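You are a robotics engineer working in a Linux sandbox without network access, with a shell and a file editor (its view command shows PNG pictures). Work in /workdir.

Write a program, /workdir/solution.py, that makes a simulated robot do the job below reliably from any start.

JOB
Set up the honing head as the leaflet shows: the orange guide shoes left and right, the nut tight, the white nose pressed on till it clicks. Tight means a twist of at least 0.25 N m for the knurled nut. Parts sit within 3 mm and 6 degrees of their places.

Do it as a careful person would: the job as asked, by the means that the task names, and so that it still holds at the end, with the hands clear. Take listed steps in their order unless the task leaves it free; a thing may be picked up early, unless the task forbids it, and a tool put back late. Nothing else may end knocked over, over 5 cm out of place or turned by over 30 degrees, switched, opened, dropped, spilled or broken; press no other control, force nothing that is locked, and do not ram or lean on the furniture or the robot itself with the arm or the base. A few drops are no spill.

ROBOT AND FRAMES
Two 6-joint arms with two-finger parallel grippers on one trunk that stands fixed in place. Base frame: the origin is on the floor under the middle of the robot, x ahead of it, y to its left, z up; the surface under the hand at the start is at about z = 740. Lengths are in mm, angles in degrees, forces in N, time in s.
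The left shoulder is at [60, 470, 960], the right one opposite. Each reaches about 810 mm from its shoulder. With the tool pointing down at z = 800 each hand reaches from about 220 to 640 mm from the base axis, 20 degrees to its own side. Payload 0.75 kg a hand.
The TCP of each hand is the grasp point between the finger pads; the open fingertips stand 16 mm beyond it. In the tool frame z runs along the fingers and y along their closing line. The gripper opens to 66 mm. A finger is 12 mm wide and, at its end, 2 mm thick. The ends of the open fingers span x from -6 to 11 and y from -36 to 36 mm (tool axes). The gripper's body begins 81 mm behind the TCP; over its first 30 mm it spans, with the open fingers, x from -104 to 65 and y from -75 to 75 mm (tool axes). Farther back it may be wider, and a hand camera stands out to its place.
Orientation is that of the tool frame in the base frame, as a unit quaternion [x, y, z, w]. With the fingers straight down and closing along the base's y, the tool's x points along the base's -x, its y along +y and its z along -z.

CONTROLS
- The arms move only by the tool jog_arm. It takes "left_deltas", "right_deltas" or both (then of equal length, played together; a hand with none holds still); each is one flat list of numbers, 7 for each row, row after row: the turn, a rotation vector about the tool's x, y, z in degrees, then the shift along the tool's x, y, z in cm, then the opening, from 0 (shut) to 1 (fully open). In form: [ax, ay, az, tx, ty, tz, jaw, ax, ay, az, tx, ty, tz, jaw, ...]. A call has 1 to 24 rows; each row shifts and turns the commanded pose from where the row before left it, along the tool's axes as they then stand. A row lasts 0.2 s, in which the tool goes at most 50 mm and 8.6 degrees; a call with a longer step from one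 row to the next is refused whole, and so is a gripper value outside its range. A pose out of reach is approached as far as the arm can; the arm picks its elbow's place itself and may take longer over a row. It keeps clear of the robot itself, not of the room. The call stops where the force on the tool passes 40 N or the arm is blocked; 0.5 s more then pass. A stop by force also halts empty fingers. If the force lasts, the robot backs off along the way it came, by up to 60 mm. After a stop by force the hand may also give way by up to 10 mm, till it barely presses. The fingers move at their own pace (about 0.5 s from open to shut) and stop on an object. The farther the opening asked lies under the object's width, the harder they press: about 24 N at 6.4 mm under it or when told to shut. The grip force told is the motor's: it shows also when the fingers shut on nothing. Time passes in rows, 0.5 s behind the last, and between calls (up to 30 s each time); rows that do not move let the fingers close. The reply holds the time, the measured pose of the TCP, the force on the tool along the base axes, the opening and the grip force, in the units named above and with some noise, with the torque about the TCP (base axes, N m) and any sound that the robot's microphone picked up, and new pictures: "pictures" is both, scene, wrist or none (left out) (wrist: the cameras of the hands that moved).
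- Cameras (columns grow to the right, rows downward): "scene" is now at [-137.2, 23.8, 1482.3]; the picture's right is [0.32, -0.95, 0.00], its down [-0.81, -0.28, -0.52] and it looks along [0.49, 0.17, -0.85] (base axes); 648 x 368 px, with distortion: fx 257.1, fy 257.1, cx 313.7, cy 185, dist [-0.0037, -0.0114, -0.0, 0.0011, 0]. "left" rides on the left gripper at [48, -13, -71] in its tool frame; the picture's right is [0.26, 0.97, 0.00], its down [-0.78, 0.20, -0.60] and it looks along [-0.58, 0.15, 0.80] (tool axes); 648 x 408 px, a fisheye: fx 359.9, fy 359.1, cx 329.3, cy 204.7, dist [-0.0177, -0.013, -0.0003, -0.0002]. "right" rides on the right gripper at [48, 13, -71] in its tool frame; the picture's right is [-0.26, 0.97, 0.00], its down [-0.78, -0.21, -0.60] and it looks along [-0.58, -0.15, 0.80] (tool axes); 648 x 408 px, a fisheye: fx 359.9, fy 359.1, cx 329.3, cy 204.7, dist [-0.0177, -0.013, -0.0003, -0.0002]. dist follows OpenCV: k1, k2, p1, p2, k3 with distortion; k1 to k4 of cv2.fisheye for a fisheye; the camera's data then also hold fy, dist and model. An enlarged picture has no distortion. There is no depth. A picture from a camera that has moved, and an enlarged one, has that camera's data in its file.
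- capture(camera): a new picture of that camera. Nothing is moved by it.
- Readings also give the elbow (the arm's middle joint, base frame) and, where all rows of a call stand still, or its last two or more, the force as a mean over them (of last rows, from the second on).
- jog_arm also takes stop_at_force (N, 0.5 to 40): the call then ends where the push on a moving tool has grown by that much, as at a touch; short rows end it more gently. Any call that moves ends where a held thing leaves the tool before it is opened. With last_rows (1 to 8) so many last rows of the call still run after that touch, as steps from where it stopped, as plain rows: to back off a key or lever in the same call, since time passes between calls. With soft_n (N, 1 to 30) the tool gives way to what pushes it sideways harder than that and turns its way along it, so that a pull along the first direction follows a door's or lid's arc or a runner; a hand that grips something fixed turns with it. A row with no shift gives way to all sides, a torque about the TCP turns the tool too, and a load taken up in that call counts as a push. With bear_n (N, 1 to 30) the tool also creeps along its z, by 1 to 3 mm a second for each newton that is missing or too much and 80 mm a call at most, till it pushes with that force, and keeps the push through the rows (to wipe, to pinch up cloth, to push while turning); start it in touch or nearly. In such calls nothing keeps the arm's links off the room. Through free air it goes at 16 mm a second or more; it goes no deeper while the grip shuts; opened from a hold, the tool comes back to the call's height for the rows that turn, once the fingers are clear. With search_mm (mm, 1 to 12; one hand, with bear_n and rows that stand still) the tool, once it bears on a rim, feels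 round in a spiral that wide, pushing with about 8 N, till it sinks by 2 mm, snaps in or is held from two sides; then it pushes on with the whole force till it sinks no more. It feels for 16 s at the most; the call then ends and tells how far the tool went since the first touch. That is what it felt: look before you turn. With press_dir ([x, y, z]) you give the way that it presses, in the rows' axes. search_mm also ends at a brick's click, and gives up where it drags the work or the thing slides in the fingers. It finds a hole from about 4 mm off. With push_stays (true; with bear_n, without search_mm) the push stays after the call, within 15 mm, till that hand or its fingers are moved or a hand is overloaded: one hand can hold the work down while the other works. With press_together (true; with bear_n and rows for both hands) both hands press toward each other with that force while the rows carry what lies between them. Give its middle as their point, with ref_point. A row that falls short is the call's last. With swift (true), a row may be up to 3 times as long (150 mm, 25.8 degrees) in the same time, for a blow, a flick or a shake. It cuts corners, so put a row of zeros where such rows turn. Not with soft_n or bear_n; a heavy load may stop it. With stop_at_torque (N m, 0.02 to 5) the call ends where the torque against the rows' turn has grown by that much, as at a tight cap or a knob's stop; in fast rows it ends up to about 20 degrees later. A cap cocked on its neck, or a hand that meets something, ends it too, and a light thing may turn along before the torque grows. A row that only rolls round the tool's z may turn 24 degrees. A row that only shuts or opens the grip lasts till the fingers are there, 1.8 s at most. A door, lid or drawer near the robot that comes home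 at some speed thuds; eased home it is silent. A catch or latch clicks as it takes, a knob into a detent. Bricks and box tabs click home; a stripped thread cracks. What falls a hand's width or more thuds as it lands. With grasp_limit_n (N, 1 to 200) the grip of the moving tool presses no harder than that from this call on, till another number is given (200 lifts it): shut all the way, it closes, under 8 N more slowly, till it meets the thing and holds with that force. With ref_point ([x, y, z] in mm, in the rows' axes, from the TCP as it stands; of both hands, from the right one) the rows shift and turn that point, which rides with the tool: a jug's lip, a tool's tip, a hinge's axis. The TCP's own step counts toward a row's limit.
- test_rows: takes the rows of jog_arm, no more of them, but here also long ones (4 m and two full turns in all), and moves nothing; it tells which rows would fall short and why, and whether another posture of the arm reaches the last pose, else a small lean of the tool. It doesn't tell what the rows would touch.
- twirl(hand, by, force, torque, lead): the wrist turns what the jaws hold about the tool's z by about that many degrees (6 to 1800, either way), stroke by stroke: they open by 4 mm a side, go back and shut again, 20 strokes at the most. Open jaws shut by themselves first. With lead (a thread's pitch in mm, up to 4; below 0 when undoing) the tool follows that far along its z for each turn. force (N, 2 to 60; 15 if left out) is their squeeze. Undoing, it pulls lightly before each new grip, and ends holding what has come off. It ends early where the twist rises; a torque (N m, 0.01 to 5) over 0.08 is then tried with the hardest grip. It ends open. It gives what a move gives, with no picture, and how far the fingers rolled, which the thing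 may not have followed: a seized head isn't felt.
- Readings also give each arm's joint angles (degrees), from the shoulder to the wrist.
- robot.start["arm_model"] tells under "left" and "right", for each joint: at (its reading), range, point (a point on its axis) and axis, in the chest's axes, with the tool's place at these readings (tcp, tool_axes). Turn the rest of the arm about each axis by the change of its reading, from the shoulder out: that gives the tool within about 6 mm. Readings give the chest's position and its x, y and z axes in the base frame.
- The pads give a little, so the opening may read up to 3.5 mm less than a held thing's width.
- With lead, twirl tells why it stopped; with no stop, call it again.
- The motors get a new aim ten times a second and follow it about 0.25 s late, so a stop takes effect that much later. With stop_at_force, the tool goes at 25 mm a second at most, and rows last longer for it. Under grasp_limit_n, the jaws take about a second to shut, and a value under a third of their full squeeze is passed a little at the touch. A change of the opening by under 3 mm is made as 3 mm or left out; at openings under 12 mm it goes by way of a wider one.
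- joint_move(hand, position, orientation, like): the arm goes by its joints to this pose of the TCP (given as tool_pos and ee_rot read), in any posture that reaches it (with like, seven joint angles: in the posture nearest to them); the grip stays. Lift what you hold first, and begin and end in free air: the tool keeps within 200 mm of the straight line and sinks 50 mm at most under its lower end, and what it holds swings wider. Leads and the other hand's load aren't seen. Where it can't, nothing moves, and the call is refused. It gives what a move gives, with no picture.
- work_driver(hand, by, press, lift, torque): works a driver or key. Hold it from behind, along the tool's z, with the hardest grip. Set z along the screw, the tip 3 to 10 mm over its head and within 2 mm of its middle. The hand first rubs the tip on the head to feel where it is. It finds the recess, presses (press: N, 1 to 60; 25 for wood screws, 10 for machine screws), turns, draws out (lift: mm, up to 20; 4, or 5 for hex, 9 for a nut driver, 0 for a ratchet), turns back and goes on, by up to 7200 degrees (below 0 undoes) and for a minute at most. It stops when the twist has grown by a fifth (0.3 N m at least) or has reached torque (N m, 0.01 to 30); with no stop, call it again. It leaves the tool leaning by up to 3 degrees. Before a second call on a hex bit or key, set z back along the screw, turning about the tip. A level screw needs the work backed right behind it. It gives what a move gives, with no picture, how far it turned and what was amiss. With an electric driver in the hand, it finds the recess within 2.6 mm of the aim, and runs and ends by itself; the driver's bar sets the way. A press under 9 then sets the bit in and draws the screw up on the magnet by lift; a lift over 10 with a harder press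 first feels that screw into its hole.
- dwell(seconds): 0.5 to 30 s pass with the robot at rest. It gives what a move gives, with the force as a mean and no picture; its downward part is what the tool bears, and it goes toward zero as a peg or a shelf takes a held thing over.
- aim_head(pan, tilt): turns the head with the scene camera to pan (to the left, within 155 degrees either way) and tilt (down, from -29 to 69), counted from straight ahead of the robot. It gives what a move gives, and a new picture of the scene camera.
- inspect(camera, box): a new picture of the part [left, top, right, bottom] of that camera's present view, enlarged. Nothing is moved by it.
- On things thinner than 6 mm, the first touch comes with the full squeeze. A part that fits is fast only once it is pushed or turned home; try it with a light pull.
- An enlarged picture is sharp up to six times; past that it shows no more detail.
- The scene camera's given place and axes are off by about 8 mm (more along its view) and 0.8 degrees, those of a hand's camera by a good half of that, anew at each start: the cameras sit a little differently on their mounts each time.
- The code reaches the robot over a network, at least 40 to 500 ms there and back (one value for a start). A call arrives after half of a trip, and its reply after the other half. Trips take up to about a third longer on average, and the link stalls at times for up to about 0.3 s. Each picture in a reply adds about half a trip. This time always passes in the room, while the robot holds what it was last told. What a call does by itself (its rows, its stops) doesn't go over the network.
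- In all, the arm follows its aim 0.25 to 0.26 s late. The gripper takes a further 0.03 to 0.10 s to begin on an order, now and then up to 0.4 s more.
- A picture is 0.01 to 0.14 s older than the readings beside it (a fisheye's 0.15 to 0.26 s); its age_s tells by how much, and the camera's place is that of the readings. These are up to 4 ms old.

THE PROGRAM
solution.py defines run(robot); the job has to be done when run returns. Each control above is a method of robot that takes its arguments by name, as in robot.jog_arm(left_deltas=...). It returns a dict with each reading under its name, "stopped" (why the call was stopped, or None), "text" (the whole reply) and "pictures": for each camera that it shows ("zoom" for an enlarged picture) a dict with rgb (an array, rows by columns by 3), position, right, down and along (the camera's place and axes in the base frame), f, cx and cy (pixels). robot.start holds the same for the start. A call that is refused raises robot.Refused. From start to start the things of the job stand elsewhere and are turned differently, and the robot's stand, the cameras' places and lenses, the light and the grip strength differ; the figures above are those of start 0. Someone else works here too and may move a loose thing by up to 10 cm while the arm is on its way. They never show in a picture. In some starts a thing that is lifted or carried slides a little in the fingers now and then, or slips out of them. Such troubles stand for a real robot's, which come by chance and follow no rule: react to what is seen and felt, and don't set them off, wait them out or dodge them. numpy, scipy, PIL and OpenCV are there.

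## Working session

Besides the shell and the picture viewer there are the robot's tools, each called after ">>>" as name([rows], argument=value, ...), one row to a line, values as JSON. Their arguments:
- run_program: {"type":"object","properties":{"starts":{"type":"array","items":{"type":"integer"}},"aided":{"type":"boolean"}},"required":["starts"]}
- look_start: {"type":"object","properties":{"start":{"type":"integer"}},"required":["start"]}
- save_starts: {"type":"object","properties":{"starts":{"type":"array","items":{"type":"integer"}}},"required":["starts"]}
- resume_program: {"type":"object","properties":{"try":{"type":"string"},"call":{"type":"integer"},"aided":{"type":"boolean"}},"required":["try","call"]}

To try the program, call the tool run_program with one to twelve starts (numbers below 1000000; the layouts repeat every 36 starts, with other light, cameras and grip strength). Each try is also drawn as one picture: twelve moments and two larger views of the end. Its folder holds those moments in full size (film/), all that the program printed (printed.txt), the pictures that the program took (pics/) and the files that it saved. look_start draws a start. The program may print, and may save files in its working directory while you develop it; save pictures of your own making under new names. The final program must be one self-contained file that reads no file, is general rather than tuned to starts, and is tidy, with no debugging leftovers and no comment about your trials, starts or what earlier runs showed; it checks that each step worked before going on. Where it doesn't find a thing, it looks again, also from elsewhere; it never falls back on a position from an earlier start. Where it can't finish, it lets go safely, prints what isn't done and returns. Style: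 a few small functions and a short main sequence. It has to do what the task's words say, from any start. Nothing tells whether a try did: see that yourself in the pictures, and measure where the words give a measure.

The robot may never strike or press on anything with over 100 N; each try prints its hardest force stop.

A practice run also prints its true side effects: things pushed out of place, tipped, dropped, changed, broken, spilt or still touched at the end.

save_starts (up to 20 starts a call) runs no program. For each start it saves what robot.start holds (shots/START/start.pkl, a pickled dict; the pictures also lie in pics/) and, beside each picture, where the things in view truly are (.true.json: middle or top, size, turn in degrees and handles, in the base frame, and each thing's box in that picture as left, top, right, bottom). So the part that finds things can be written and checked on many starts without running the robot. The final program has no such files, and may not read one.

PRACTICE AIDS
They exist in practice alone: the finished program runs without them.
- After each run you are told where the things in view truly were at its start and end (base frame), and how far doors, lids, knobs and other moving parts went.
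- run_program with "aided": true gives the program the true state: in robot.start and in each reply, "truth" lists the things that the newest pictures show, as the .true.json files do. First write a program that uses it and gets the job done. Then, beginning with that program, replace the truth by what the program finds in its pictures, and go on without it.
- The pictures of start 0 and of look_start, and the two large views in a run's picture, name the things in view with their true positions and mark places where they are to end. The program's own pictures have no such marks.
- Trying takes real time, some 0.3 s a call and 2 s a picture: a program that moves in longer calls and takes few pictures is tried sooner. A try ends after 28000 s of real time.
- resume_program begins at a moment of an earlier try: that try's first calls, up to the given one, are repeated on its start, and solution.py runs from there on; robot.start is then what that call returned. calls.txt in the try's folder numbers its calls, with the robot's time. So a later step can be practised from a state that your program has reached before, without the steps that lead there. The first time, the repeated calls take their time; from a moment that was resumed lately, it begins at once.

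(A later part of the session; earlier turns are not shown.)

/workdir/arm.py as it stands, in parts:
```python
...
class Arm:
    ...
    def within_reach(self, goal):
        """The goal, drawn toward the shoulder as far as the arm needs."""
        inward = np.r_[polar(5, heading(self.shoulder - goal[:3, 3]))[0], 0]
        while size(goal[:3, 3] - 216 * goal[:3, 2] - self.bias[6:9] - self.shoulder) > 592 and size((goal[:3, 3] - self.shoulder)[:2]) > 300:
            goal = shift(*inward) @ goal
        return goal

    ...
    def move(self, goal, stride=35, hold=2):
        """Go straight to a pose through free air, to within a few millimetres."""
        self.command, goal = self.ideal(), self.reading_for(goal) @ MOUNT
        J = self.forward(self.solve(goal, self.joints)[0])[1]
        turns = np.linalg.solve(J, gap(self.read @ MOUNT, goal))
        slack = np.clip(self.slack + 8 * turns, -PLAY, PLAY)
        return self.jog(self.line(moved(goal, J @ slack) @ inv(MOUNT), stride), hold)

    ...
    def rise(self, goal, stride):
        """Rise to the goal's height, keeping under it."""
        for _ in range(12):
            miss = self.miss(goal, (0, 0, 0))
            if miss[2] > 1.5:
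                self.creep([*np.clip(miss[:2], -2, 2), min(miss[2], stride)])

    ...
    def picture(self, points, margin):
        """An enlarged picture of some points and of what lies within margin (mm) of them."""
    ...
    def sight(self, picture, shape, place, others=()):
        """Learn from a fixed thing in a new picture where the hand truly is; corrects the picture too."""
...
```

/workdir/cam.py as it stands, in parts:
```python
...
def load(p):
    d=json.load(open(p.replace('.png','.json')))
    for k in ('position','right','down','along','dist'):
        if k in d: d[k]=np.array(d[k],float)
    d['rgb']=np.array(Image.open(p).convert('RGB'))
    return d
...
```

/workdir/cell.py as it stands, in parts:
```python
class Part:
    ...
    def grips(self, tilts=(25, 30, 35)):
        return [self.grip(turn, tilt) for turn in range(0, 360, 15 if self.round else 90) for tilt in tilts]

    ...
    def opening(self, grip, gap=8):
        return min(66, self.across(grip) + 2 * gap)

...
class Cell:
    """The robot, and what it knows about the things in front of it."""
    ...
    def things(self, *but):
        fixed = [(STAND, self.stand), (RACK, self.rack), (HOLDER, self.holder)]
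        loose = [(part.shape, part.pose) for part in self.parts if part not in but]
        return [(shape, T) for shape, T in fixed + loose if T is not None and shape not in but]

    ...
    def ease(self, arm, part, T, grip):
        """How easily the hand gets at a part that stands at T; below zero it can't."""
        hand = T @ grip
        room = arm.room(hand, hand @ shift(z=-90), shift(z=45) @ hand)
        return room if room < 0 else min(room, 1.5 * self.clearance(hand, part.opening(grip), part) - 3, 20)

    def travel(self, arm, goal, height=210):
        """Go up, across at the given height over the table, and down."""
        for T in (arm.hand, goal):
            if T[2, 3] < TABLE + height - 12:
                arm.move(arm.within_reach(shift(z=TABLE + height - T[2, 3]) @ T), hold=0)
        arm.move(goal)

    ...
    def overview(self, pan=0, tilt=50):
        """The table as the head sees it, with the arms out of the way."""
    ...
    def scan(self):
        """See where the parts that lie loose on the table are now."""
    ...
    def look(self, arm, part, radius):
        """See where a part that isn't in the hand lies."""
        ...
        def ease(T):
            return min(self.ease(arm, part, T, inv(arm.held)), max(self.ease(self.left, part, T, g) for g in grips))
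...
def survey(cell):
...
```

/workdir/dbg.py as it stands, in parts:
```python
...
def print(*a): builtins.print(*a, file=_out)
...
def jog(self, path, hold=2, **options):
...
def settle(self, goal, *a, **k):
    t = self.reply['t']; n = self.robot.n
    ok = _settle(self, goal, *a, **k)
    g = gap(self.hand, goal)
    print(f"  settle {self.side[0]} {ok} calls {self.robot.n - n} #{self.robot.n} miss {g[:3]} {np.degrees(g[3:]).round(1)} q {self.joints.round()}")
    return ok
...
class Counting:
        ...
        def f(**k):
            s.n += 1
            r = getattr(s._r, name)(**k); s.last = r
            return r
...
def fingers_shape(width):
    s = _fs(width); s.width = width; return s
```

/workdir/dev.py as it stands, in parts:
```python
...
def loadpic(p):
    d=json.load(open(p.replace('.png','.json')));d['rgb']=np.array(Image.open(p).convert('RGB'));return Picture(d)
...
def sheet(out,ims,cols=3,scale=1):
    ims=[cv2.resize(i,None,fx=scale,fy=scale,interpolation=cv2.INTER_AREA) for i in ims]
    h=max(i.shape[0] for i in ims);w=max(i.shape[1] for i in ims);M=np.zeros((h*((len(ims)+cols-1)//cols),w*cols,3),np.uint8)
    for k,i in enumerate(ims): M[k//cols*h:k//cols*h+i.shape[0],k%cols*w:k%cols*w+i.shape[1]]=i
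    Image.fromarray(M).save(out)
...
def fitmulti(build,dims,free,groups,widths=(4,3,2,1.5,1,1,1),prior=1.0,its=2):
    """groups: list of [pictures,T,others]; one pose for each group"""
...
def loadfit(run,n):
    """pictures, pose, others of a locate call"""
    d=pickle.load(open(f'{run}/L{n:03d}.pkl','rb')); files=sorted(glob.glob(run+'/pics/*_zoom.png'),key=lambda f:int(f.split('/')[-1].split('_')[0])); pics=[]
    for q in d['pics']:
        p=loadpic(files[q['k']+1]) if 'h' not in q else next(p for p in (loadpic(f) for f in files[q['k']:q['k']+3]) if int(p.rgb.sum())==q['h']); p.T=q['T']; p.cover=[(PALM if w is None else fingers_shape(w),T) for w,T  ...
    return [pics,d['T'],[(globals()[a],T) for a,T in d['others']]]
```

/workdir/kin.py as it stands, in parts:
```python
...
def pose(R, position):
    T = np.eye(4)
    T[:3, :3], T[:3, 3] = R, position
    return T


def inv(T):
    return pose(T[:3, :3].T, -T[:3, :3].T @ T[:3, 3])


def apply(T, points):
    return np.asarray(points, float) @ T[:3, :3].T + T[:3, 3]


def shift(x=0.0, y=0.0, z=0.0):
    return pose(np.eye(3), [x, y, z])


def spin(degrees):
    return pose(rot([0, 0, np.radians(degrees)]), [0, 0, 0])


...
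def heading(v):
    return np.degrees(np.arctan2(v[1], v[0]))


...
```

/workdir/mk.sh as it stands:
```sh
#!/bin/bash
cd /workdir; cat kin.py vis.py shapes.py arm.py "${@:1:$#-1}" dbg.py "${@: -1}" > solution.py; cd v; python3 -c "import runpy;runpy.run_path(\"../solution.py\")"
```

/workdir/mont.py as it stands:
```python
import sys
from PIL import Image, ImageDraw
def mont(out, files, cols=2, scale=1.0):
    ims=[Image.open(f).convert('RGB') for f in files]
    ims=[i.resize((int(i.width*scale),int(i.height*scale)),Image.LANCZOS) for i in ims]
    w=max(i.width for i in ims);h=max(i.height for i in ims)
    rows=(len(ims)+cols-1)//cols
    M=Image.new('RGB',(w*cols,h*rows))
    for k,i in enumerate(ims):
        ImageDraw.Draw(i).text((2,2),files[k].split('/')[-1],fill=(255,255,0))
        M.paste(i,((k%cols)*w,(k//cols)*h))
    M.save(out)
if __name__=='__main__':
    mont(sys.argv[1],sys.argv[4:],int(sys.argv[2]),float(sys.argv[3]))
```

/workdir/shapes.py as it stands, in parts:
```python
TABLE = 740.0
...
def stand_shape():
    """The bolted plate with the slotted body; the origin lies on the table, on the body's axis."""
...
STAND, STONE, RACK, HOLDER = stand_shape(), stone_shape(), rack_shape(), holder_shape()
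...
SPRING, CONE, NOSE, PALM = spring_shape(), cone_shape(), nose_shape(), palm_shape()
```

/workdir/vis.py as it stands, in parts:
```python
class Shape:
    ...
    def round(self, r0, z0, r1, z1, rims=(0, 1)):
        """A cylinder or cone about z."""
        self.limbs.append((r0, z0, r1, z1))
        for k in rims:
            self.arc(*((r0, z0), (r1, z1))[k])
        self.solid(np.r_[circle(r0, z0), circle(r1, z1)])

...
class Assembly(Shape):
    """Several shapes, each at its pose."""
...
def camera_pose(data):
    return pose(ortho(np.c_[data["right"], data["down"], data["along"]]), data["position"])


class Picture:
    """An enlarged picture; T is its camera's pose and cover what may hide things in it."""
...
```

```bash
cd /workdir
cat > e18.py <<'EOF'


import traceback
def run(robot):
    x = robot.start['left_tool_pos'][0]
    rng = np.random.default_rng(int(x * 10))
    robot = Counting(robot)
    cell = Cell(robot); survey(cell); L, R = cell.arms
    cell.scan()
    data = []
    for k in (1, 3, 5, 2, 4, 6, 7, 8, 11, 10):
        part = cell.parts[k]
        try:
            arm, grip = max(((a, g) for a in cell.arms for g in part.grips((30, 35))), key=lambda p: cell.ease(p[0], part, part.pose, p[1]))
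            arm.jaw = part.opening(grip)
            cell.travel(arm, part.pose @ grip @ shift(z=-90))
            if part.fixture:
                shape, T = (RACK, cell.rack) if part.fixture == "rack" else (HOLDER, cell.holder)
                arm.sight(arm.picture(apply(part.pose, [[0, 0, 20]]), 85), shape, T, cell.things(shape))
            cell.look(arm, part, 8 if part.fixture else 25)
            arm.move(part.pose @ grip @ shift(z=-30))
            cell.look(arm, part, 6)
            arm.move(shift(z=5) @ part.pose @ grip)
            arm.settle(part.pose @ grip, 1.5, 2)
            arm.grip(0)
            w = arm.width
            h = rng.uniform(25, 60)
            if part.fixture: arm.rise(shift(z=14) @ arm.hand, 7)
            arm.move(shift(z=h) @ part.pose @ grip, stride=8, hold=0)
            if k in (2, 4, 6):
                h = [35, 50, 150][k // 2 - 1]
                cell.travel(arm, shift(330 + 25 * k, -300 + 50 * k, TABLE + h) @ spin(heading(part.pose[:, 0])) @ grip)
            arm.jaw = min(66, w + 5)
            arm.jog([shift(z=6 * i) @ arm.command for i in (1, 2, 3)], 3)
            at = arm.hand
            part.pose = part.fixture = None
            arm.jaw = 66
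            arm.move(shift(z=60) @ at @ shift(z=-50))
            p1 = arm.picture([np.r_[at[:2, 3], TABLE]], 130)
            T = shift(z=60) @ at @ shift(z=-50, y=60 * np.sign(at[1, 1] * -arm.shoulder[1] + 1e-9) * -1)
            arm.move(arm.within_reach(T))
            p2 = arm.picture([np.r_[at[:2, 3], TABLE]], 130)
            p3 = cell.overview()
            t = robot.last['truth']
            view = robot.capture(camera='scene')['pictures']['scene']
            v = apply(inv(camera_pose(view)), np.r_[at[:2, 3], TABLE]); c = np.array([view['cx'], view['cy']]) + view['f'] * v[:2] / v[2]
            p4 = Picture(robot.inspect(camera='scene', box=[int(a) for a in (c[0] - 54, c[1] - 31, c[0] + 54, c[1] + 31)])['pictures']['zoom'])
            print('DROP', k, part.name, round(h), at[:3, 3])
            data.append(dict(k=k, at=at, truth=t, pics=[dict(k=p.k, T=p.T, h=int(p.rgb.sum()), cover=[(a.width, b) for a, b in p.cover]) for p in (p1, p2, p3, p4)],
                             stand=cell.stand, rack=cell.rack, holder=cell.holder, poses=[p.pose for p in cell.parts]))
            pickle.dump(data, open('drops.pkl', 'wb'))
        except Exception as e:
            print('FAILED', k, traceback.format_exc())
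            for a in cell.arms:
                a.grip(60); a.held = None
            cell.overview()
EOF
./mk.sh cell.py e18.py
```

```text
(no output)
```

>>> run_program(starts=[1,2,4,7], aided=true)

```text
start 1: the program ran to its end; ended at 373 s after 256 calls; force stops 0; side effects: none; picture: runs/026_start1/film.png
truly, at the start (base frame, mm): lower keeper ring middle [558.0, 193.0, 745.0], turned -90.0 degrees; honing stone middle [580.0, -88.0, 774.0], turned -180.0 degrees; honing stone middle [580.0, -132.0, 774.0], turned -180.0 degrees; honing stone middle [580.0, -177.0, 774.0], turned -180.0 degrees; honing stone middle [580.0, -223.0, 774.0], turned -180.0 degrees; guide shoe middle [580.0, -268.0, 774.0], turned -180.0 degrees; guide shoe middle [580.0, -312.0, 774.0], turned -180.0 degrees; return spring middle [620.0, 262.0, 767.0], turned -90.0 degrees; feed cone middle [620.0, 218.0, 775.0], turned -90.0 degrees; upper keeper ring middle [545.0, 289.0, 745.0], turned -79.0 degrees; knurled nut middle [503.0, -121.0, 746.0], turned -69.0 degrees; pilot nose middle [369.0, -89.0, 753.0], turned -73.0 degrees
truly, at the end (base frame, mm): lower keeper ring middle [557.0, 192.0, 745.0], turned -90.0 degrees; honing stone middle [544.0, -40.0, 746.0], turned 128.0 degrees; honing stone middle [543.0, -155.0, 761.0], turned 0.0 degrees; honing stone middle [476.0, -84.0, 746.0], turned 110.0 degrees; honing stone middle [580.0, -28.0, 757.0], turned 15.0 degrees; guide shoe middle [615.0, -269.0, 762.0], turned 0.0 degrees; guide shoe middle [416.0, -208.0, 749.0], turned 115.0 degrees; return spring middle [621.0, 262.0, 767.0], turned -54.0 degrees; feed cone middle [552.0, 199.0, 751.0], turned 16.0 degrees; upper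 keeper ring middle [545.0, 289.0, 745.0], turned -79.0 degrees; knurled nut middle [502.0, -121.0, 746.0], turned -69.0 degrees; pilot nose middle [392.0, -88.0, 753.0], turned -89.0 degrees

start 2: the program ran to its end; ended at 428 s after 253 calls; force stops 0; side effects: none; picture: runs/026_start2/film.png
truly, at the start (base frame, mm): lower keeper ring middle [373.0, 177.0, 745.0], turned -71.0 degrees; honing stone middle [580.0, -88.0, 774.0], turned 180.0 degrees; honing stone middle [580.0, -133.0, 774.0], turned 180.0 degrees; honing stone middle [580.0, -178.0, 774.0], turned 180.0 degrees; honing stone middle [580.0, -223.0, 774.0], turned 180.0 degrees; guide shoe middle [580.0, -268.0, 774.0], turned 180.0 degrees; guide shoe middle [580.0, -313.0, 774.0], turned 180.0 degrees; return spring middle [620.0, 262.0, 767.0], turned -90.0 degrees; feed cone middle [620.0, 218.0, 775.0], turned -90.0 degrees; upper keeper ring middle [541.0, 215.0, 745.0], turned -127.0 degrees; knurled nut middle [508.0, -82.0, 746.0], turned -56.0 degrees; pilot nose middle [537.0, -212.0, 753.0], turned -99.0 degrees
truly, at the end (base frame, mm): lower keeper ring middle [373.0, 177.0, 745.0], turned -71.0 degrees; honing stone middle [585.0, -76.0, 781.0], turned 179.0 degrees; honing stone middle [473.0, 6.0, 770.0], turned -180.0 degrees; honing stone middle [458.0, -101.0, 749.0], turned -22.0 degrees; honing stone middle [580.0, -222.0, 774.0], turned 180.0 degrees; guide shoe middle [365.0, -197.0, 770.0], turned -179.0 degrees; guide shoe middle [589.0, -312.0, 790.0], turned 126.0 degrees; return spring middle [679.0, 259.0, 748.0], turned -93.0 degrees; feed cone middle [543.0, 194.0, 758.0], turned 89.0 degrees; upper keeper ring middle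 [540.0, 215.0, 745.0], turned -127.0 degrees; knurled nut middle [508.0, -86.0, 746.0], turned -56.0 degrees; pilot nose middle [537.0, -275.0, 753.0], turned 145.0 degrees

start 4: the program ran to its end; ended at 300 s after 253 calls; force stops 0; side effects: none; picture: runs/026_start4/film.png
truly, at the start (base frame, mm): lower keeper ring middle [429.0, 188.0, 745.0], turned -71.0 degrees; honing stone middle [580.0, -88.0, 774.0], turned 180.0 degrees; honing stone middle [580.0, -133.0, 774.0], turned 180.0 degrees; honing stone middle [580.0, -178.0, 774.0], turned 180.0 degrees; honing stone middle [580.0, -223.0, 774.0], turned 180.0 degrees; guide shoe middle [580.0, -268.0, 774.0], turned 180.0 degrees; guide shoe middle [580.0, -313.0, 774.0], turned 180.0 degrees; return spring middle [620.0, 262.0, 767.0], turned -90.0 degrees; feed cone middle [620.0, 218.0, 775.0], turned -90.0 degrees; upper keeper ring middle [412.0, 305.0, 745.0], turned -89.0 degrees; knurled nut middle [455.0, -132.0, 746.0], turned -94.0 degrees; pilot nose middle [377.0, -153.0, 753.0], turned -126.0 degrees
truly, at the end (base frame, mm): lower keeper ring middle [429.0, 188.0, 745.0], turned -71.0 degrees; honing stone middle [580.0, -88.0, 774.0], turned 180.0 degrees; honing stone middle [618.0, -139.0, 761.0], turned 0.0 degrees; honing stone middle [489.0, -101.0, 749.0], turned -179.0 degrees; honing stone middle [415.0, 41.0, 746.0], turned 107.0 degrees; guide shoe middle [580.0, -267.0, 774.0], turned -180.0 degrees; guide shoe middle [378.0, -200.0, 770.0], turned -180.0 degrees; return spring middle [620.0, 262.0, 767.0], turned -79.0 degrees; feed cone middle [620.0, 218.0, 775.0], turned -102.0 degrees; upper keeper ring middle [412.0, 305.0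, 745.0], turned -89.0 degrees; knurled nut middle [457.0, -135.0, 746.0], turned -94.0 degrees; pilot nose middle [379.0, -151.0, 753.0], turned -126.0 degrees

start 7: the program ran to its end; ended at 311 s after 253 calls; force stops 0; side effects: none; picture: runs/026_start7/film.png
truly, at the start (base frame, mm): lower keeper ring middle [413.0, 207.0, 745.0], turned -86.0 degrees; honing stone middle [580.0, -88.0, 774.0], turned -180.0 degrees; honing stone middle [580.0, -132.0, 774.0], turned -180.0 degrees; honing stone middle [580.0, -177.0, 774.0], turned -180.0 degrees; honing stone middle [580.0, -223.0, 774.0], turned -180.0 degrees; guide shoe middle [580.0, -268.0, 774.0], turned -180.0 degrees; guide shoe middle [580.0, -312.0, 774.0], turned -180.0 degrees; return spring middle [620.0, 262.0, 767.0], turned -90.0 degrees; feed cone middle [620.0, 218.0, 775.0], turned -90.0 degrees; upper keeper ring middle [539.0, 161.0, 745.0], turned -74.0 degrees; knurled nut middle [379.0, -19.0, 746.0], turned -93.0 degrees; pilot nose middle [445.0, -150.0, 753.0], turned -92.0 degrees
truly, at the end (base frame, mm): lower keeper ring middle [413.0, 207.0, 745.0], turned -86.0 degrees; honing stone middle [583.0, -54.0, 758.0], turned 149.0 degrees; honing stone middle [489.0, -5.0, 770.0], turned 180.0 degrees; honing stone middle [484.0, -110.0, 749.0], turned -110.0 degrees; honing stone middle [536.0, -228.0, 760.0], turned 0.0 degrees; guide shoe middle [387.0, -204.0, 770.0], turned -180.0 degrees; guide shoe middle [580.0, -313.0, 774.0], turned 180.0 degrees; return spring middle [492.0, 283.0, 748.0], turned 127.0 degrees; feed cone middle [620.0, 218.0, 775.0], turned -99.0 degrees; upper keeper ring middle [539.0, 161.0, 745.0],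 turned -74.0 degrees; knurled nut middle [382.0, -21.0, 746.0], turned -100.0 degrees; pilot nose middle [520.0, -151.0, 753.0], turned 99.0 degrees
```

```bash
cd /workdir; for s in 1 2 4 7; do grep -E 'DROP|FAILED|HEARD|STOPPED|Error|Trouble' runs/026_start$s/log.txt | cut -c1-120; done; cat >> dev.py <<'EOF'
def loadrec(run,q):
    files=sorted(glob.glob(run+'/pics/*_zoom.png'),key=lambda f:int(f.split('/')[-1].split('_')[0]))
    p=next(p for p in (loadpic(f) for f in files[max(0,q['k']-1):q['k']+3]) if int(p.rgb.sum())==q['h']); p.T=q['T']; p.cover=[(PALM if w is None else fingers_shape(w),T) for w,T in q['cover']]
    return p
EOF
python3 - <<'EOF'
exec(open('/workdir/dev.py').read())
for s in (1,2,4,7):
    run=f'runs/026_start{s}'; D=pickle.load(open(run+'/drops.pkl','rb'))
    sheet(f'v/d{s}.png',[loadrec(run,d['pics'][0]).rgb for d in D],5,0.5)
print(D[0]['truth'][:3] if isinstance(D[0]['truth'],list) else D[0]['truth'])
EOF
python3 mont.py v/a.png 1 1 v/d1.png v/d2.png;  python3 mont.py v/b.png 1 1 v/d4.png v/d7.png
```

```text
DROP 1 guide shoe 35 [ 570.7  -262.85  842.81]
DROP 3 stone 37 [ 566.24 -126.45  848.6 ]
DROP 5 stone 35 [566.19 -83.75 842.98]
DROP 2 guide shoe 35 [ 371.96 -203.25  827.68]
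    r #140 STOPPED at [ 424.9 -101.1  838.8] F [-0.4, -1.1, 0.7] w 0.0 stopped in row 6 (right hand): the held thing lef
FAILED 4 Traceback (most recent call last):
   HEARD 163 heard: thud
FAILED 6 Traceback (most recent call last):
    raise Trouble(f"the {self.side} hand can't reach {T[:3, 3].round()}")
<run_path>.Trouble: the right hand can't reach [ 444.    2. 1064.]
DROP 7 spring 33 [608.72 271.61 832.3 ]
DROP 8 feed cone 53 [615.01 227.21 875.96]
DROP 11 nose 42 [364.12 -81.39 809.94]
DROP 10 nut 46 [ 498.74 -110.38  813.16]
DROP 1 guide shoe 33 [ 588.34 -317.5   843.02]
DROP 3 stone 58 [ 583.11 -226.83  871.83]
DROP 5 stone 33 [579.06 -96.79 840.83]
DROP 2 guide shoe 35 [ 372.69 -202.91  827.27]
DROP 4 stone 50 [ 422.62 -108.15  837.42]
   HEARD 158 heard: thud
FAILED 6 Traceback (most recent call last):
    raise Trouble(f"the {self.side} hand can't reach {T[:3, 3].round()}")
<run_path>.Trouble: the right hand can't reach [ 444.   12. 1025.]
   HEARD 176 heard: thud
DROP 7 spring 42 [623.38 258.02 842.43]
DROP 8 feed cone 36 [627.52 213.08 853.81]
DROP 11 nose 39 [ 546.38 -216.94  807.17]
DROP 10 nut 54 [517.17 -89.95 816.74]
DROP 1 guide shoe 39 [ 581.53 -269.43  852.03]
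DROP 3 stone 59 [ 572.05 -129.51  873.61]
DROP 5 stone 37 [569.64 -89.83 845.87]
DROP 2 guide shoe 35 [ 374.49 -203.56  826.9 ]
DROP 4 stone 50 [ 426.09 -106.36  838.67]
   HEARD 161 heard: thud
FAILED 6 Traceback (most recent call last):
    raise Trouble(f"the {self.side} hand can't reach {T[:3, 3].round()}")
<run_path>.Trouble: the right hand can't reach [ 454.    5. 1024.]
DROP 7 spring 31 [610.2  265.6  833.99]
DROP 8 feed cone 60 [616.51 219.12 883.08]
DROP 11 nose 39 [ 377.33 -151.31  809.02]
DROP 10 nut 27 [ 456.43 -132.19  790.96]
DROP 1 guide shoe 33 [ 572.53 -306.97  846.24]
DROP 3 stone 34 [ 561.56 -217.    847.15]
DROP 5 stone 27 [561.88 -83.34 837.98]
DROP 2 guide shoe 35 [ 371.92 -201.32  828.63]
DROP 4 stone 50 [ 424.65 -107.26  838.02]
   HEARD 160 heard: thud
FAILED 6 Traceback (most recent call last):
    raise Trouble(f"the {self.side} hand can't reach {T[:3, 3].round()}")
<run_path>.Trouble: the right hand can't reach [ 465.   -9. 1018.]
DROP 7 spring 42 [602.32 272.86 842.7 ]
DROP 8 feed cone 46 [603.43 228.08 861.42]
DROP 11 nose 38 [ 436.55 -144.35  806.45]
DROP 10 nut 59 [366.91 -12.74 825.72]
[{'name': 'lower keeper ring', 'centre': [413.0, 207.0, 745.0], 'size': [60.0, 59.0, 10.0], 'yaw': -86.0, 'tilt': 0, 'foot_top_z': [740.0, 750.0]}, {'name': 'honing stone', 'centre': [580.0, -88.0, 774.0], 'size': [19.0, 12.0, 60.0], 'yaw': -180.0, 'tilt': 0, 'foot_top_z': [744.0, 804.0]}, {'name': 'honing stone', 'centre': [580.0, -132.0, 774.0], 'size': [19.0, 12.0, 60.0], 'yaw': -180.0, 'tilt': 0, 'foot_top_z': [744.0, 804.0]}]
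```

View /workdir/v/a.png

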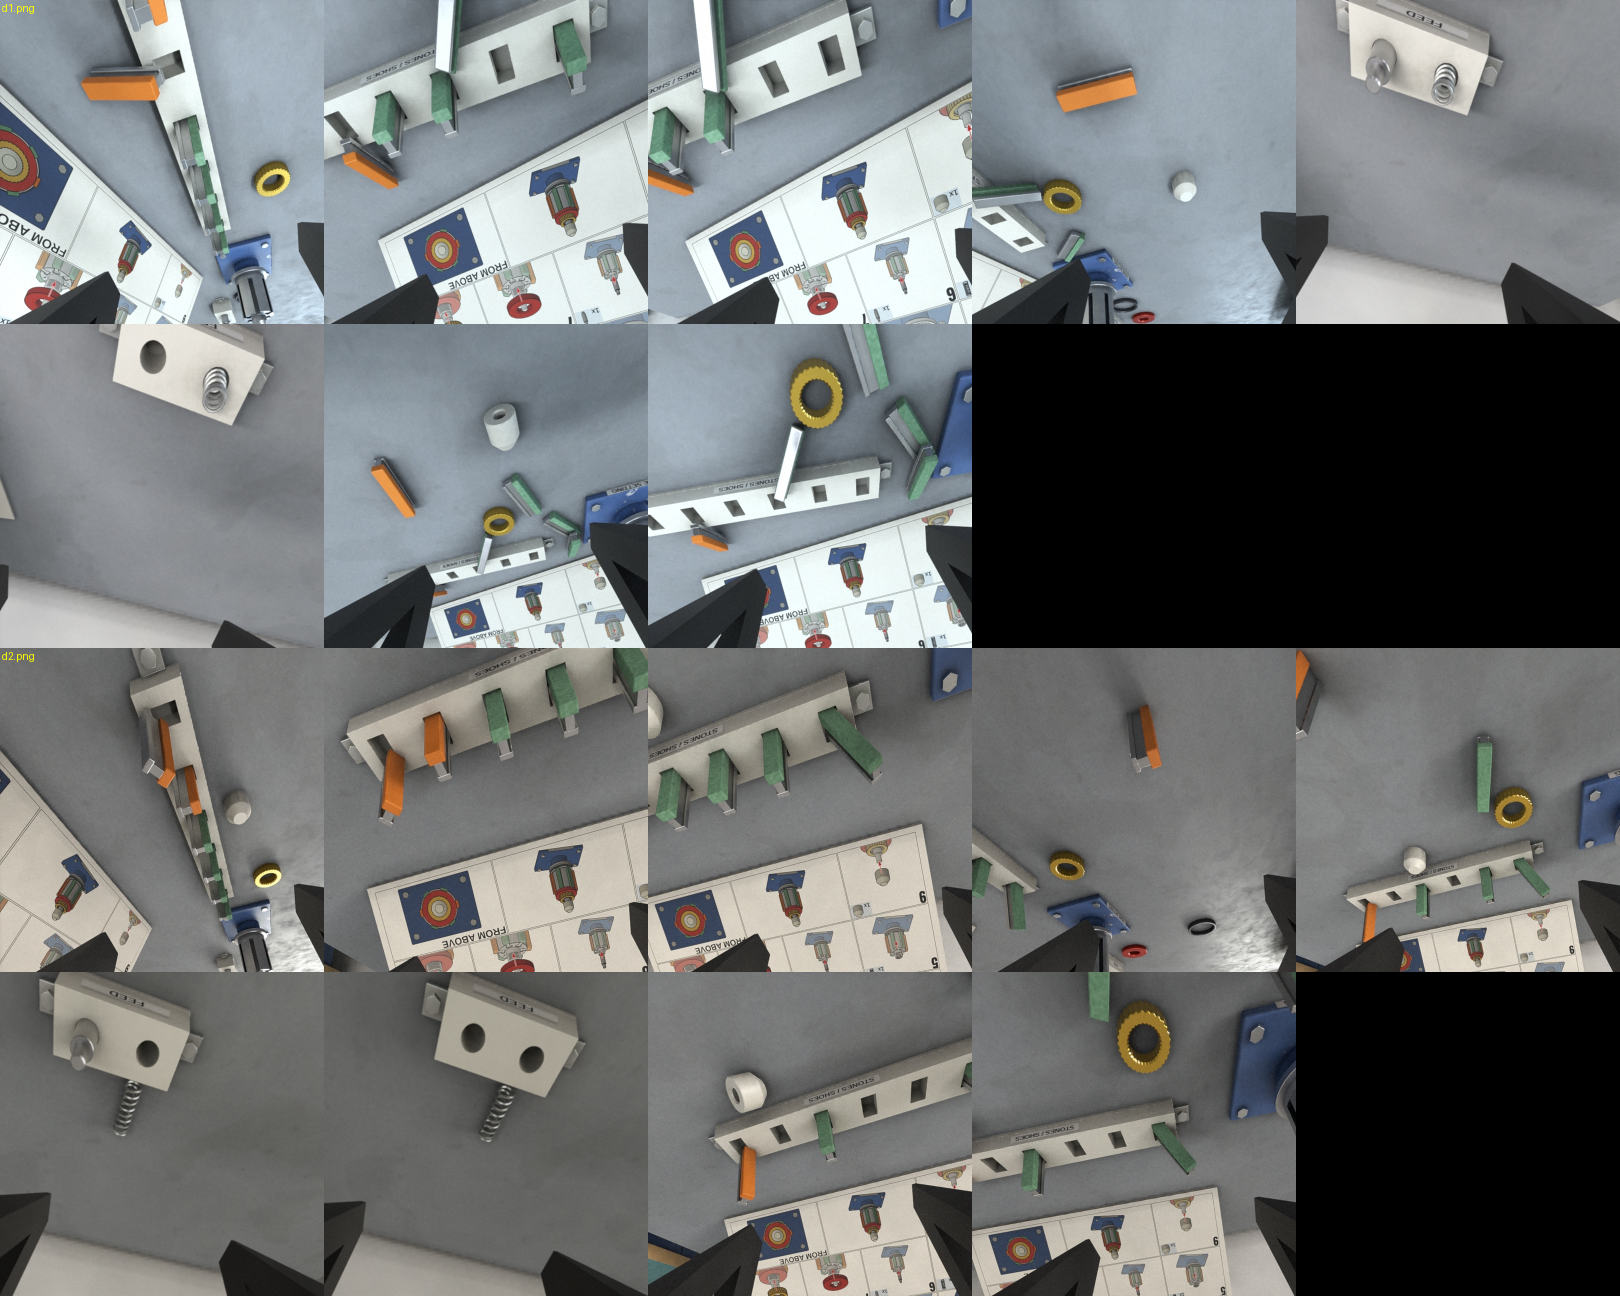

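View /workdir/v/b.png

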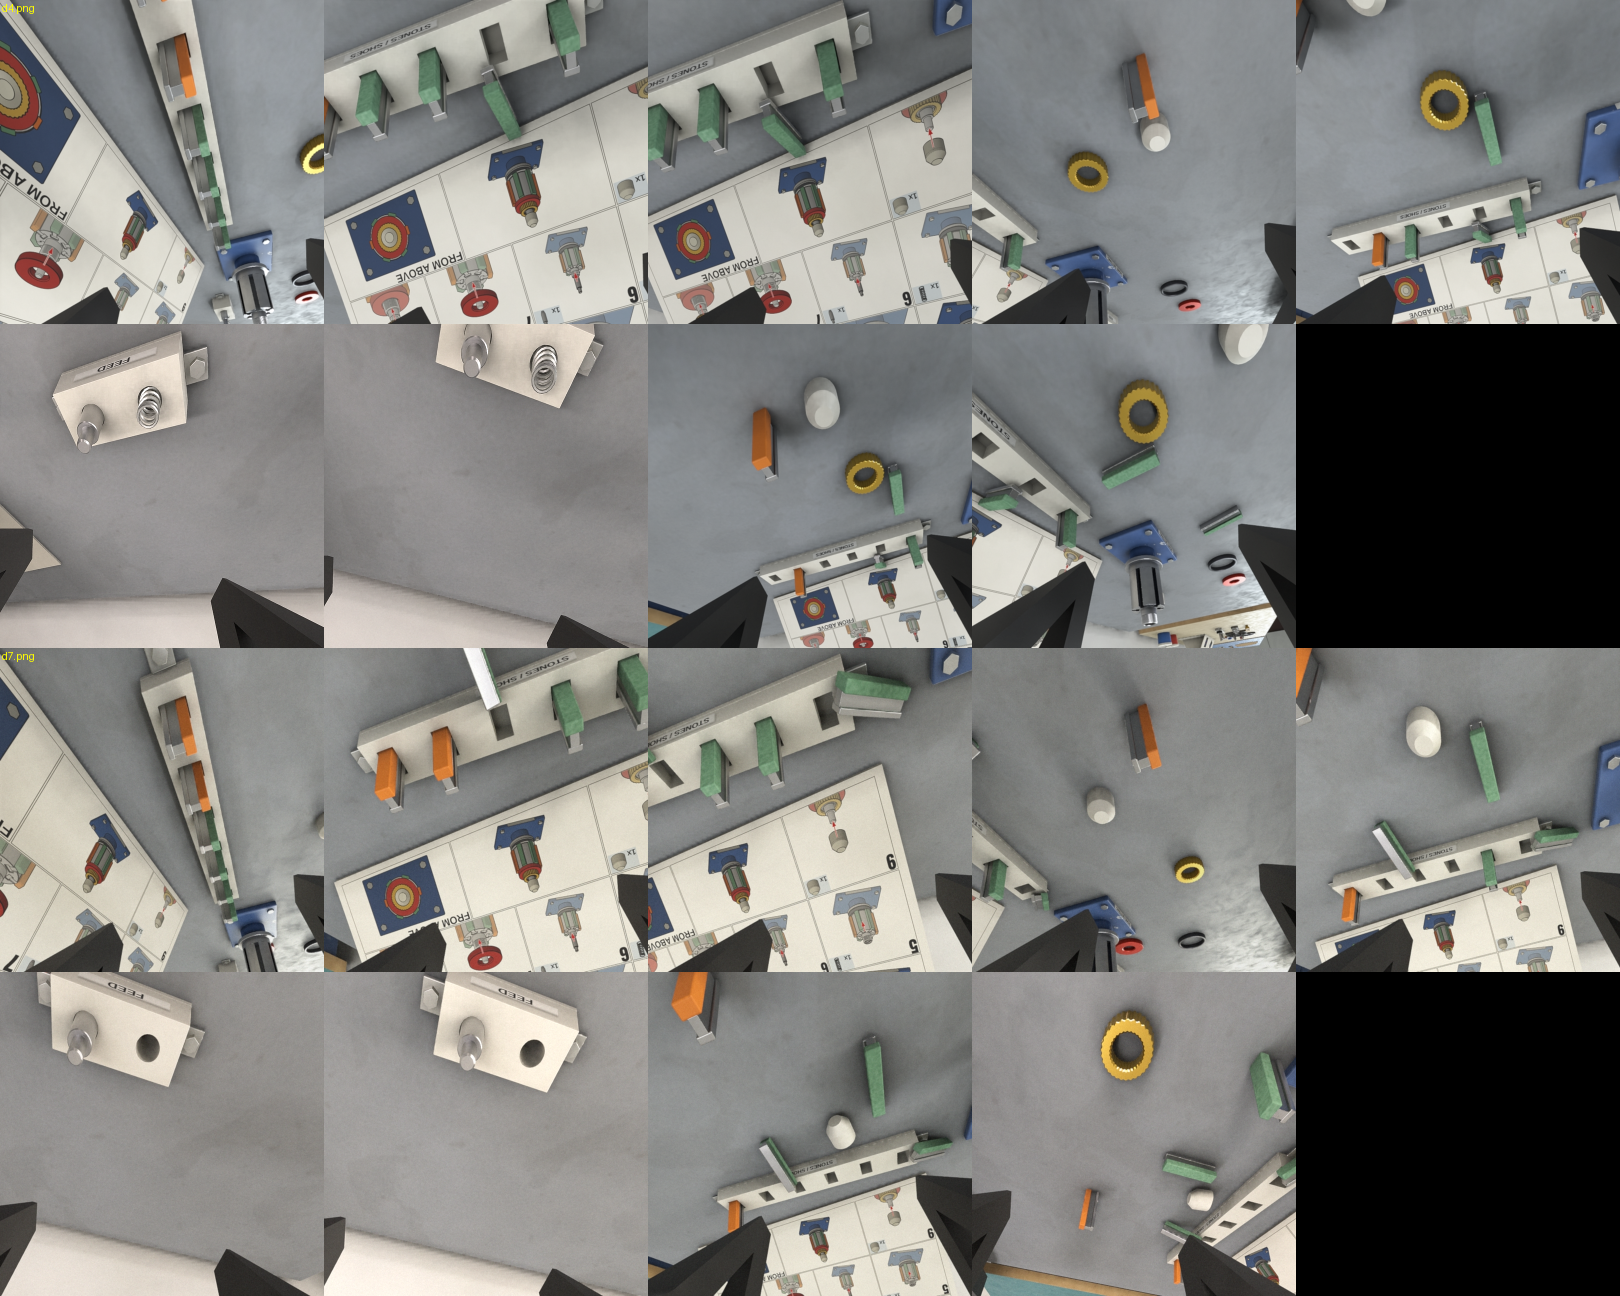

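```bash
cd /workdir && grep -n -B4 -A2 'CHECK guide shoe' runs/025_start0/log.txt | cut -c1-150 | head -20; grep -n -B4 -A2 'CHECK feed' runs/025_start3/log.txt | cut -c1-150
```

```text
232-    l #165 at [553.7  69.6 933.6] cmd [ 0.5  0.  35.6] s [-1.  1. -1.  1.  1. -1.] F [-12.5, 10.9, -2.8] -2.43 w 29.0 
233-    l #166 at [531.   65.1 979.1] cmd [-25.   -6.4  63.3] s [ 1. -1. -1. -1.  1. -1.] F [1.1, -1.4, -3.2] -3.12 w 29.0 
234-  L50 HEAD s=0.77 r=5 d=[-0.75  0.21  0.57] w=[-0.16 -0.02 -0.12] 0.3s
235-  L51 HEAD s=0.74 r=5 d=[-0.01  0.17 -0.13] w=[ 0.01  0.01 -0.04] 0.4s
236:CHECK guide shoe [-0.03  0.41  2.16] [ 0.12 -0.19 -0.08] 0.9810939062945396 [0.97 0.98 0.98 0.36 0.33 0.27 0.39 0.37 0.28 0.31 0.28 0.28 0.23 0.19
237-  L52 STONE s=0.94 r=2 d=[ 0.59  0.15 -1.05] w=[ 0.02 -0.07 -0.31] 0.1s
238-CHECKPOINT done1 call 168 t 
--
373-    l #264 at [553.7  22.2 928.5] cmd [-0.2  0.2 27.8] s [-1.  1. -1.  1.  1. -1.] F [-11.5, 12.9, -0.8] -1.83 w 29.0 
374-    l #265 at [521.3  21.1 968.1] cmd [-34.2  -1.8  53.1] s [ 1. -1.  1. -1.  1.  1.] F [12.1, -14.7, 0.8] 1.84 w 29.0 
375-  L75 HEAD s=0.79 r=5 d=[0.01 0.16 0.81] w=[-0.05 -0.02 -0.1 ] 0.4s
376-  L76 HEAD s=0.69 r=5 d=[ 0.13 -0.07 -0.15] w=[ 0.02  0.04 -0.06] 0.4s
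377:CHECK guide shoe [0.01 0.78 1.32] [0.38 0.11 0.32] 0.9381172728499896 [0.94 0.94 0.72 0.49 0.44 0.44 0.42 0.44 0.39 0.36 0.36 0.34 0.35 0.35 0.39 
378-  L77 STONE s=0.94 r=2 d=[0.   0.08 0.01] w=[ 0.08 -0.01  0.06] 0.3s
379-CHECKPOINT done2 call 267 t 
192-    l #135 at [544.7  39.  942.9] cmd [-0.7 -1.  53.7] s [-0.2 -1.  -1.  -1.   1.  -0.4] F [0.0, -0.6, -5.0] -4.28 w 19.7 
193-    l #136 at [526.2  56.7 986.6] cmd [-24.4  15.5  35.7] s [ 1. -1.  1. -1.  1.  1.] F [9.9, -8.2, 1.1] 1.8 w 19.7 
194-  L43 HEAD s=0.80 r=5 d=[-0.09  0.4   0.82] w=[-0.02 -0.06  0.01] 0.2s
195-  L44 HEAD s=0.78 r=5 d=[-0.    0.   -0.03] w=[-0.04  0.02 -0.02] 0.2s
196:CHECK feed cone [-0.37  0.06  1.16] [ 0.21  0.19 -0.  ] 0.7121409284925827 [0.71 0.71 0.39 0.28 0.24 0.2  0.2  0.18 0.16 0.17 0.17 0.15 0.13 0.13 
197-  L45 CONE s=0.71 r=2 d=[ 0.   -0.01 -0.  ] w=[-0.01  0.   -0.  ] 0.3s
198-CHECKPOINT done8 call 138 t 
```

```bash
cd /workdir && python3 mont.py v/a.png 3 0.9 runs/025_start0/L050a.jpg runs/025_start0/L051a.jpg runs/025_start0/L052b.jpg runs/025_start3/L043a.jpg runs/025_start3/L044a.jpg runs/025_start3/L045b.jpg
```

```text
(no output)
```

View /workdir/v/a.png

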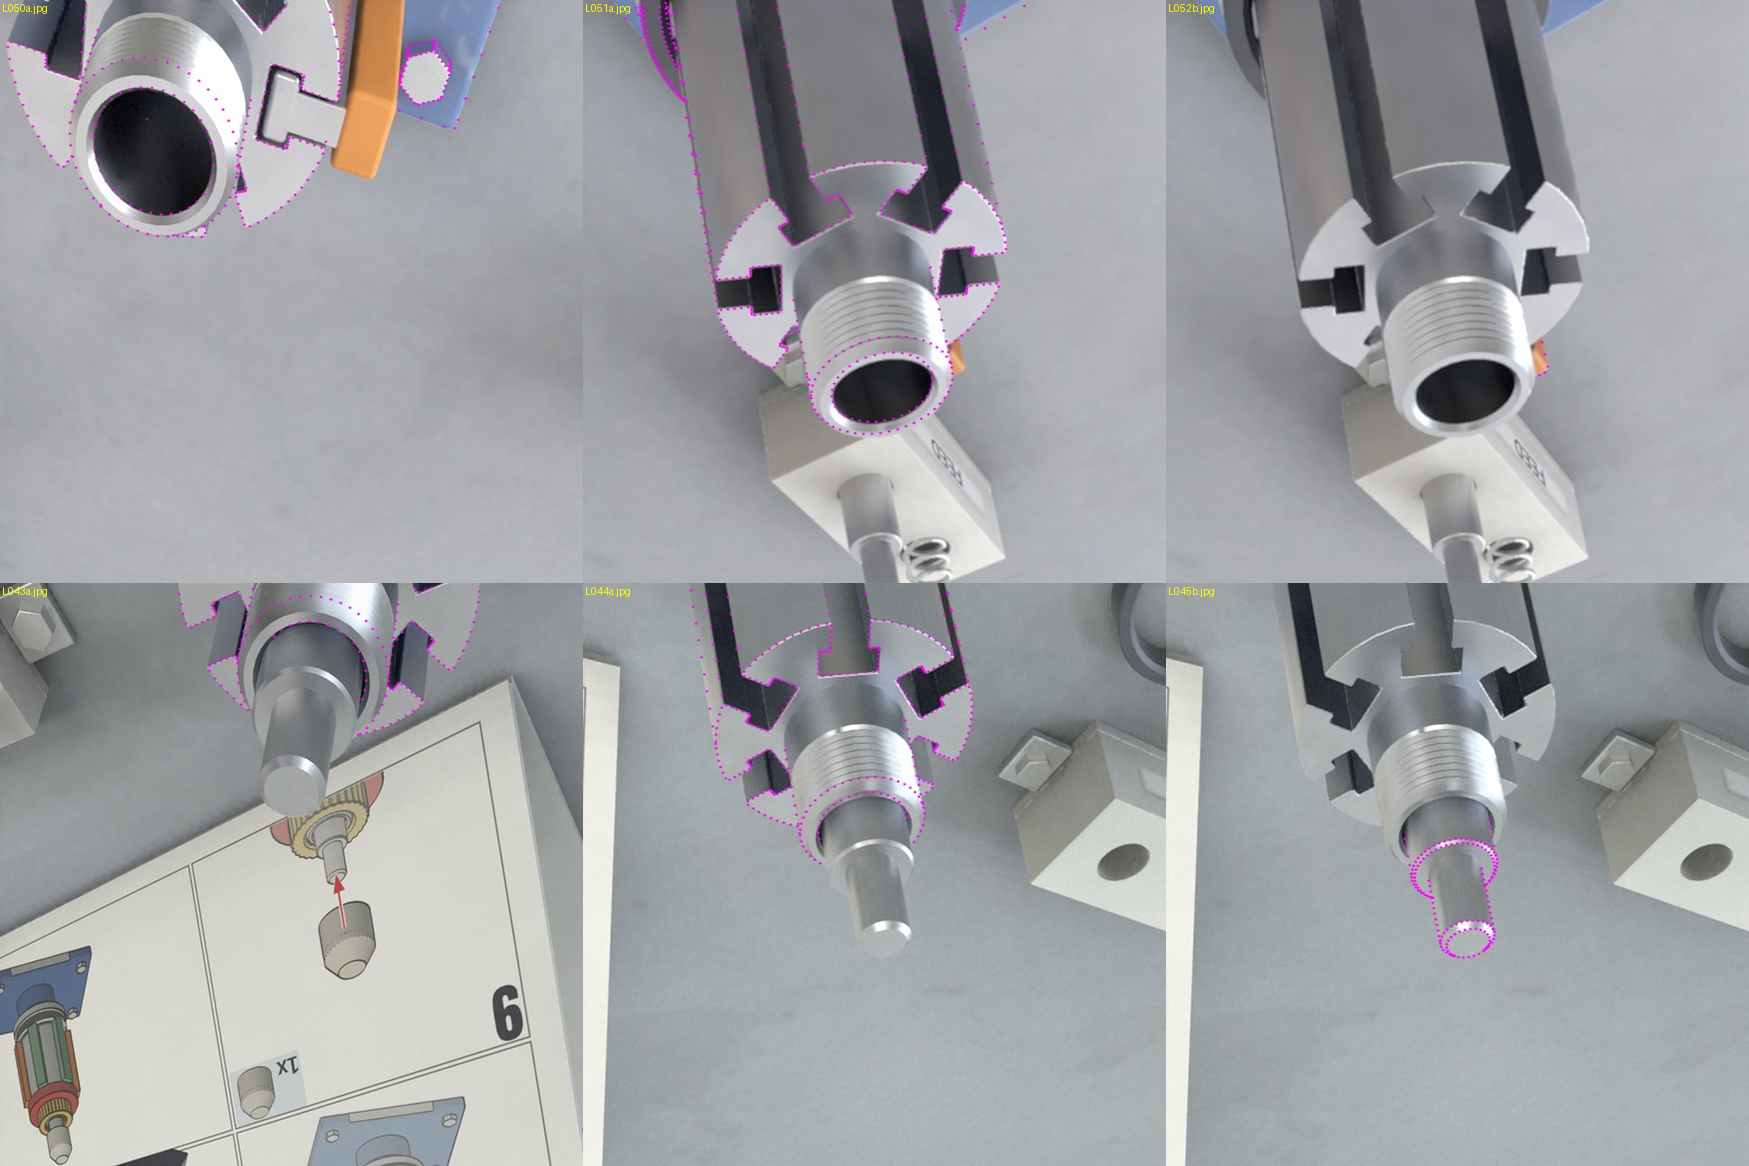

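```bash
cd /workdir && cat > v/f1.py <<'EOF'
exec(open('/workdir/dev.py').read())
src=open('/workdir/shapes.py').read()
def build(bt,nt,ft,bz,cz,rz,nz,members):
    global BODY_TOP,NECK_TOP,FLANGE_TOP
    BODY_TOP,NECK_TOP,FLANGE_TOP=bt,nt,ft
    M=[(stand_shape(),np.eye(4))]
    for n,z in (('BLACK',bz),('CONE',cz),('RED',rz),('NUT',nz)):
        if n in members: M.append((globals()[n],shift(z=z)))
    return Assembly(M)
dims=dict(bt=111.4,nt=133.7,ft=40.1,bz=40.1,cz=96.,rz=111.4,nz=121.35)
def groups(run,want,n):
    out=[]
    for f in sorted(glob.glob(run+'/L*.pkl')):
        d=pickle.load(open(f,'rb'))
        if d['name']=='HEAD' and [m for m,_ in d['members']][1:]==want: out.append(int(f[-7:-4]))
    return [loadfit(run,k) for k in out[::max(1,len(out)//n)]]
for run,want,free in (('runs/025_start0',[],['bt','nt','ft']),('runs/025_start3',[],['bt','nt','ft']),('runs/025_start0',['BLACK'],['bt','nt','ft','bz']),('runs/025_start3',['CONE'],['nt','cz']),('runs/025_start7',['CONE'],['nt','cz']),('runs/025_start3',['CONE','RED'],['nt','cz','rz']),('runs/025_start7',['CONE','RED','NUT'],['cz','rz','nz'])):
    G=groups(run,want,10)
    print(run,want,len(G))
    fitmulti(lambda **k: build(members=want,**k),dims,free,G,widths=(5,4,3,2,1.5,1,1),its=1)
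EOF
python3 v/f1.py
```

```text
runs/025_start0 [] 10
{'bt': 111.59, 'nt': 134.05, 'ft': 39.99, 'bz': 40.1, 'cz': 96.0, 'rz': 111.4, 'nz': 121.35} [0.8  0.79 0.84 0.82 0.76 0.76 0.78 0.73 0.78 0.72]
runs/025_start3 [] 16
{'bt': 111.89, 'nt': 134.37, 'ft': 39.83, 'bz': 40.1, 'cz': 96.0, 'rz': 111.4, 'nz': 121.35} [0.8  0.73 0.83 0.81 0.84 0.81 0.83 0.8  0.82 0.8  0.85 0.81 0.87 0.8  0.8  0.79]
runs/025_start0 ['BLACK'] 12
{'bt': 111.56, 'nt': 134.1, 'ft': 40.37, 'bz': 41.7, 'cz': 96.0, 'rz': 111.4, 'nz': 121.35} [0.86 0.8  0.85 0.78 0.86 0.78 0.96 0.81 0.87 0.82 0.86 0.8 ]
runs/025_start3 ['CONE'] 8
{'bt': 111.4, 'nt': 133.88, 'ft': 40.1, 'bz': 40.1, 'cz': 97.25, 'rz': 111.4, 'nz': 121.35} [0.83 0.81 0.86 0.82 0.83 0.82 0.77 0.73]
runs/025_start7 ['CONE'] 8
{'bt': 111.4, 'nt': 133.78, 'ft': 40.1, 'bz': 40.1, 'cz': 97.28, 'rz': 111.4, 'nz': 121.35} [0.79 0.83 0.84 0.84 0.77 0.83 0.73 0.79]
runs/025_start3 ['CONE', 'RED'] 12
{'bt': 111.4, 'nt': 133.71, 'ft': 40.1, 'bz': 40.1, 'cz': 96.71, 'rz': 111.12, 'nz': 121.35} [0.79 0.82 0.82 0.81 0.81 0.74 0.79 0.82 0.81 0.74 0.69 0.77]
runs/025_start7 ['CONE', 'RED', 'NUT'] 11
{'bt': 111.4, 'nt': 133.7, 'ft': 40.1, 'bz': 40.1, 'cz': 96.99, 'rz': 111.84, 'nz': 121.23} [0.75 0.83 0.74 0.83 0.7  0.81 0.69 0.8  0.67 0.65 0.8 ]
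```

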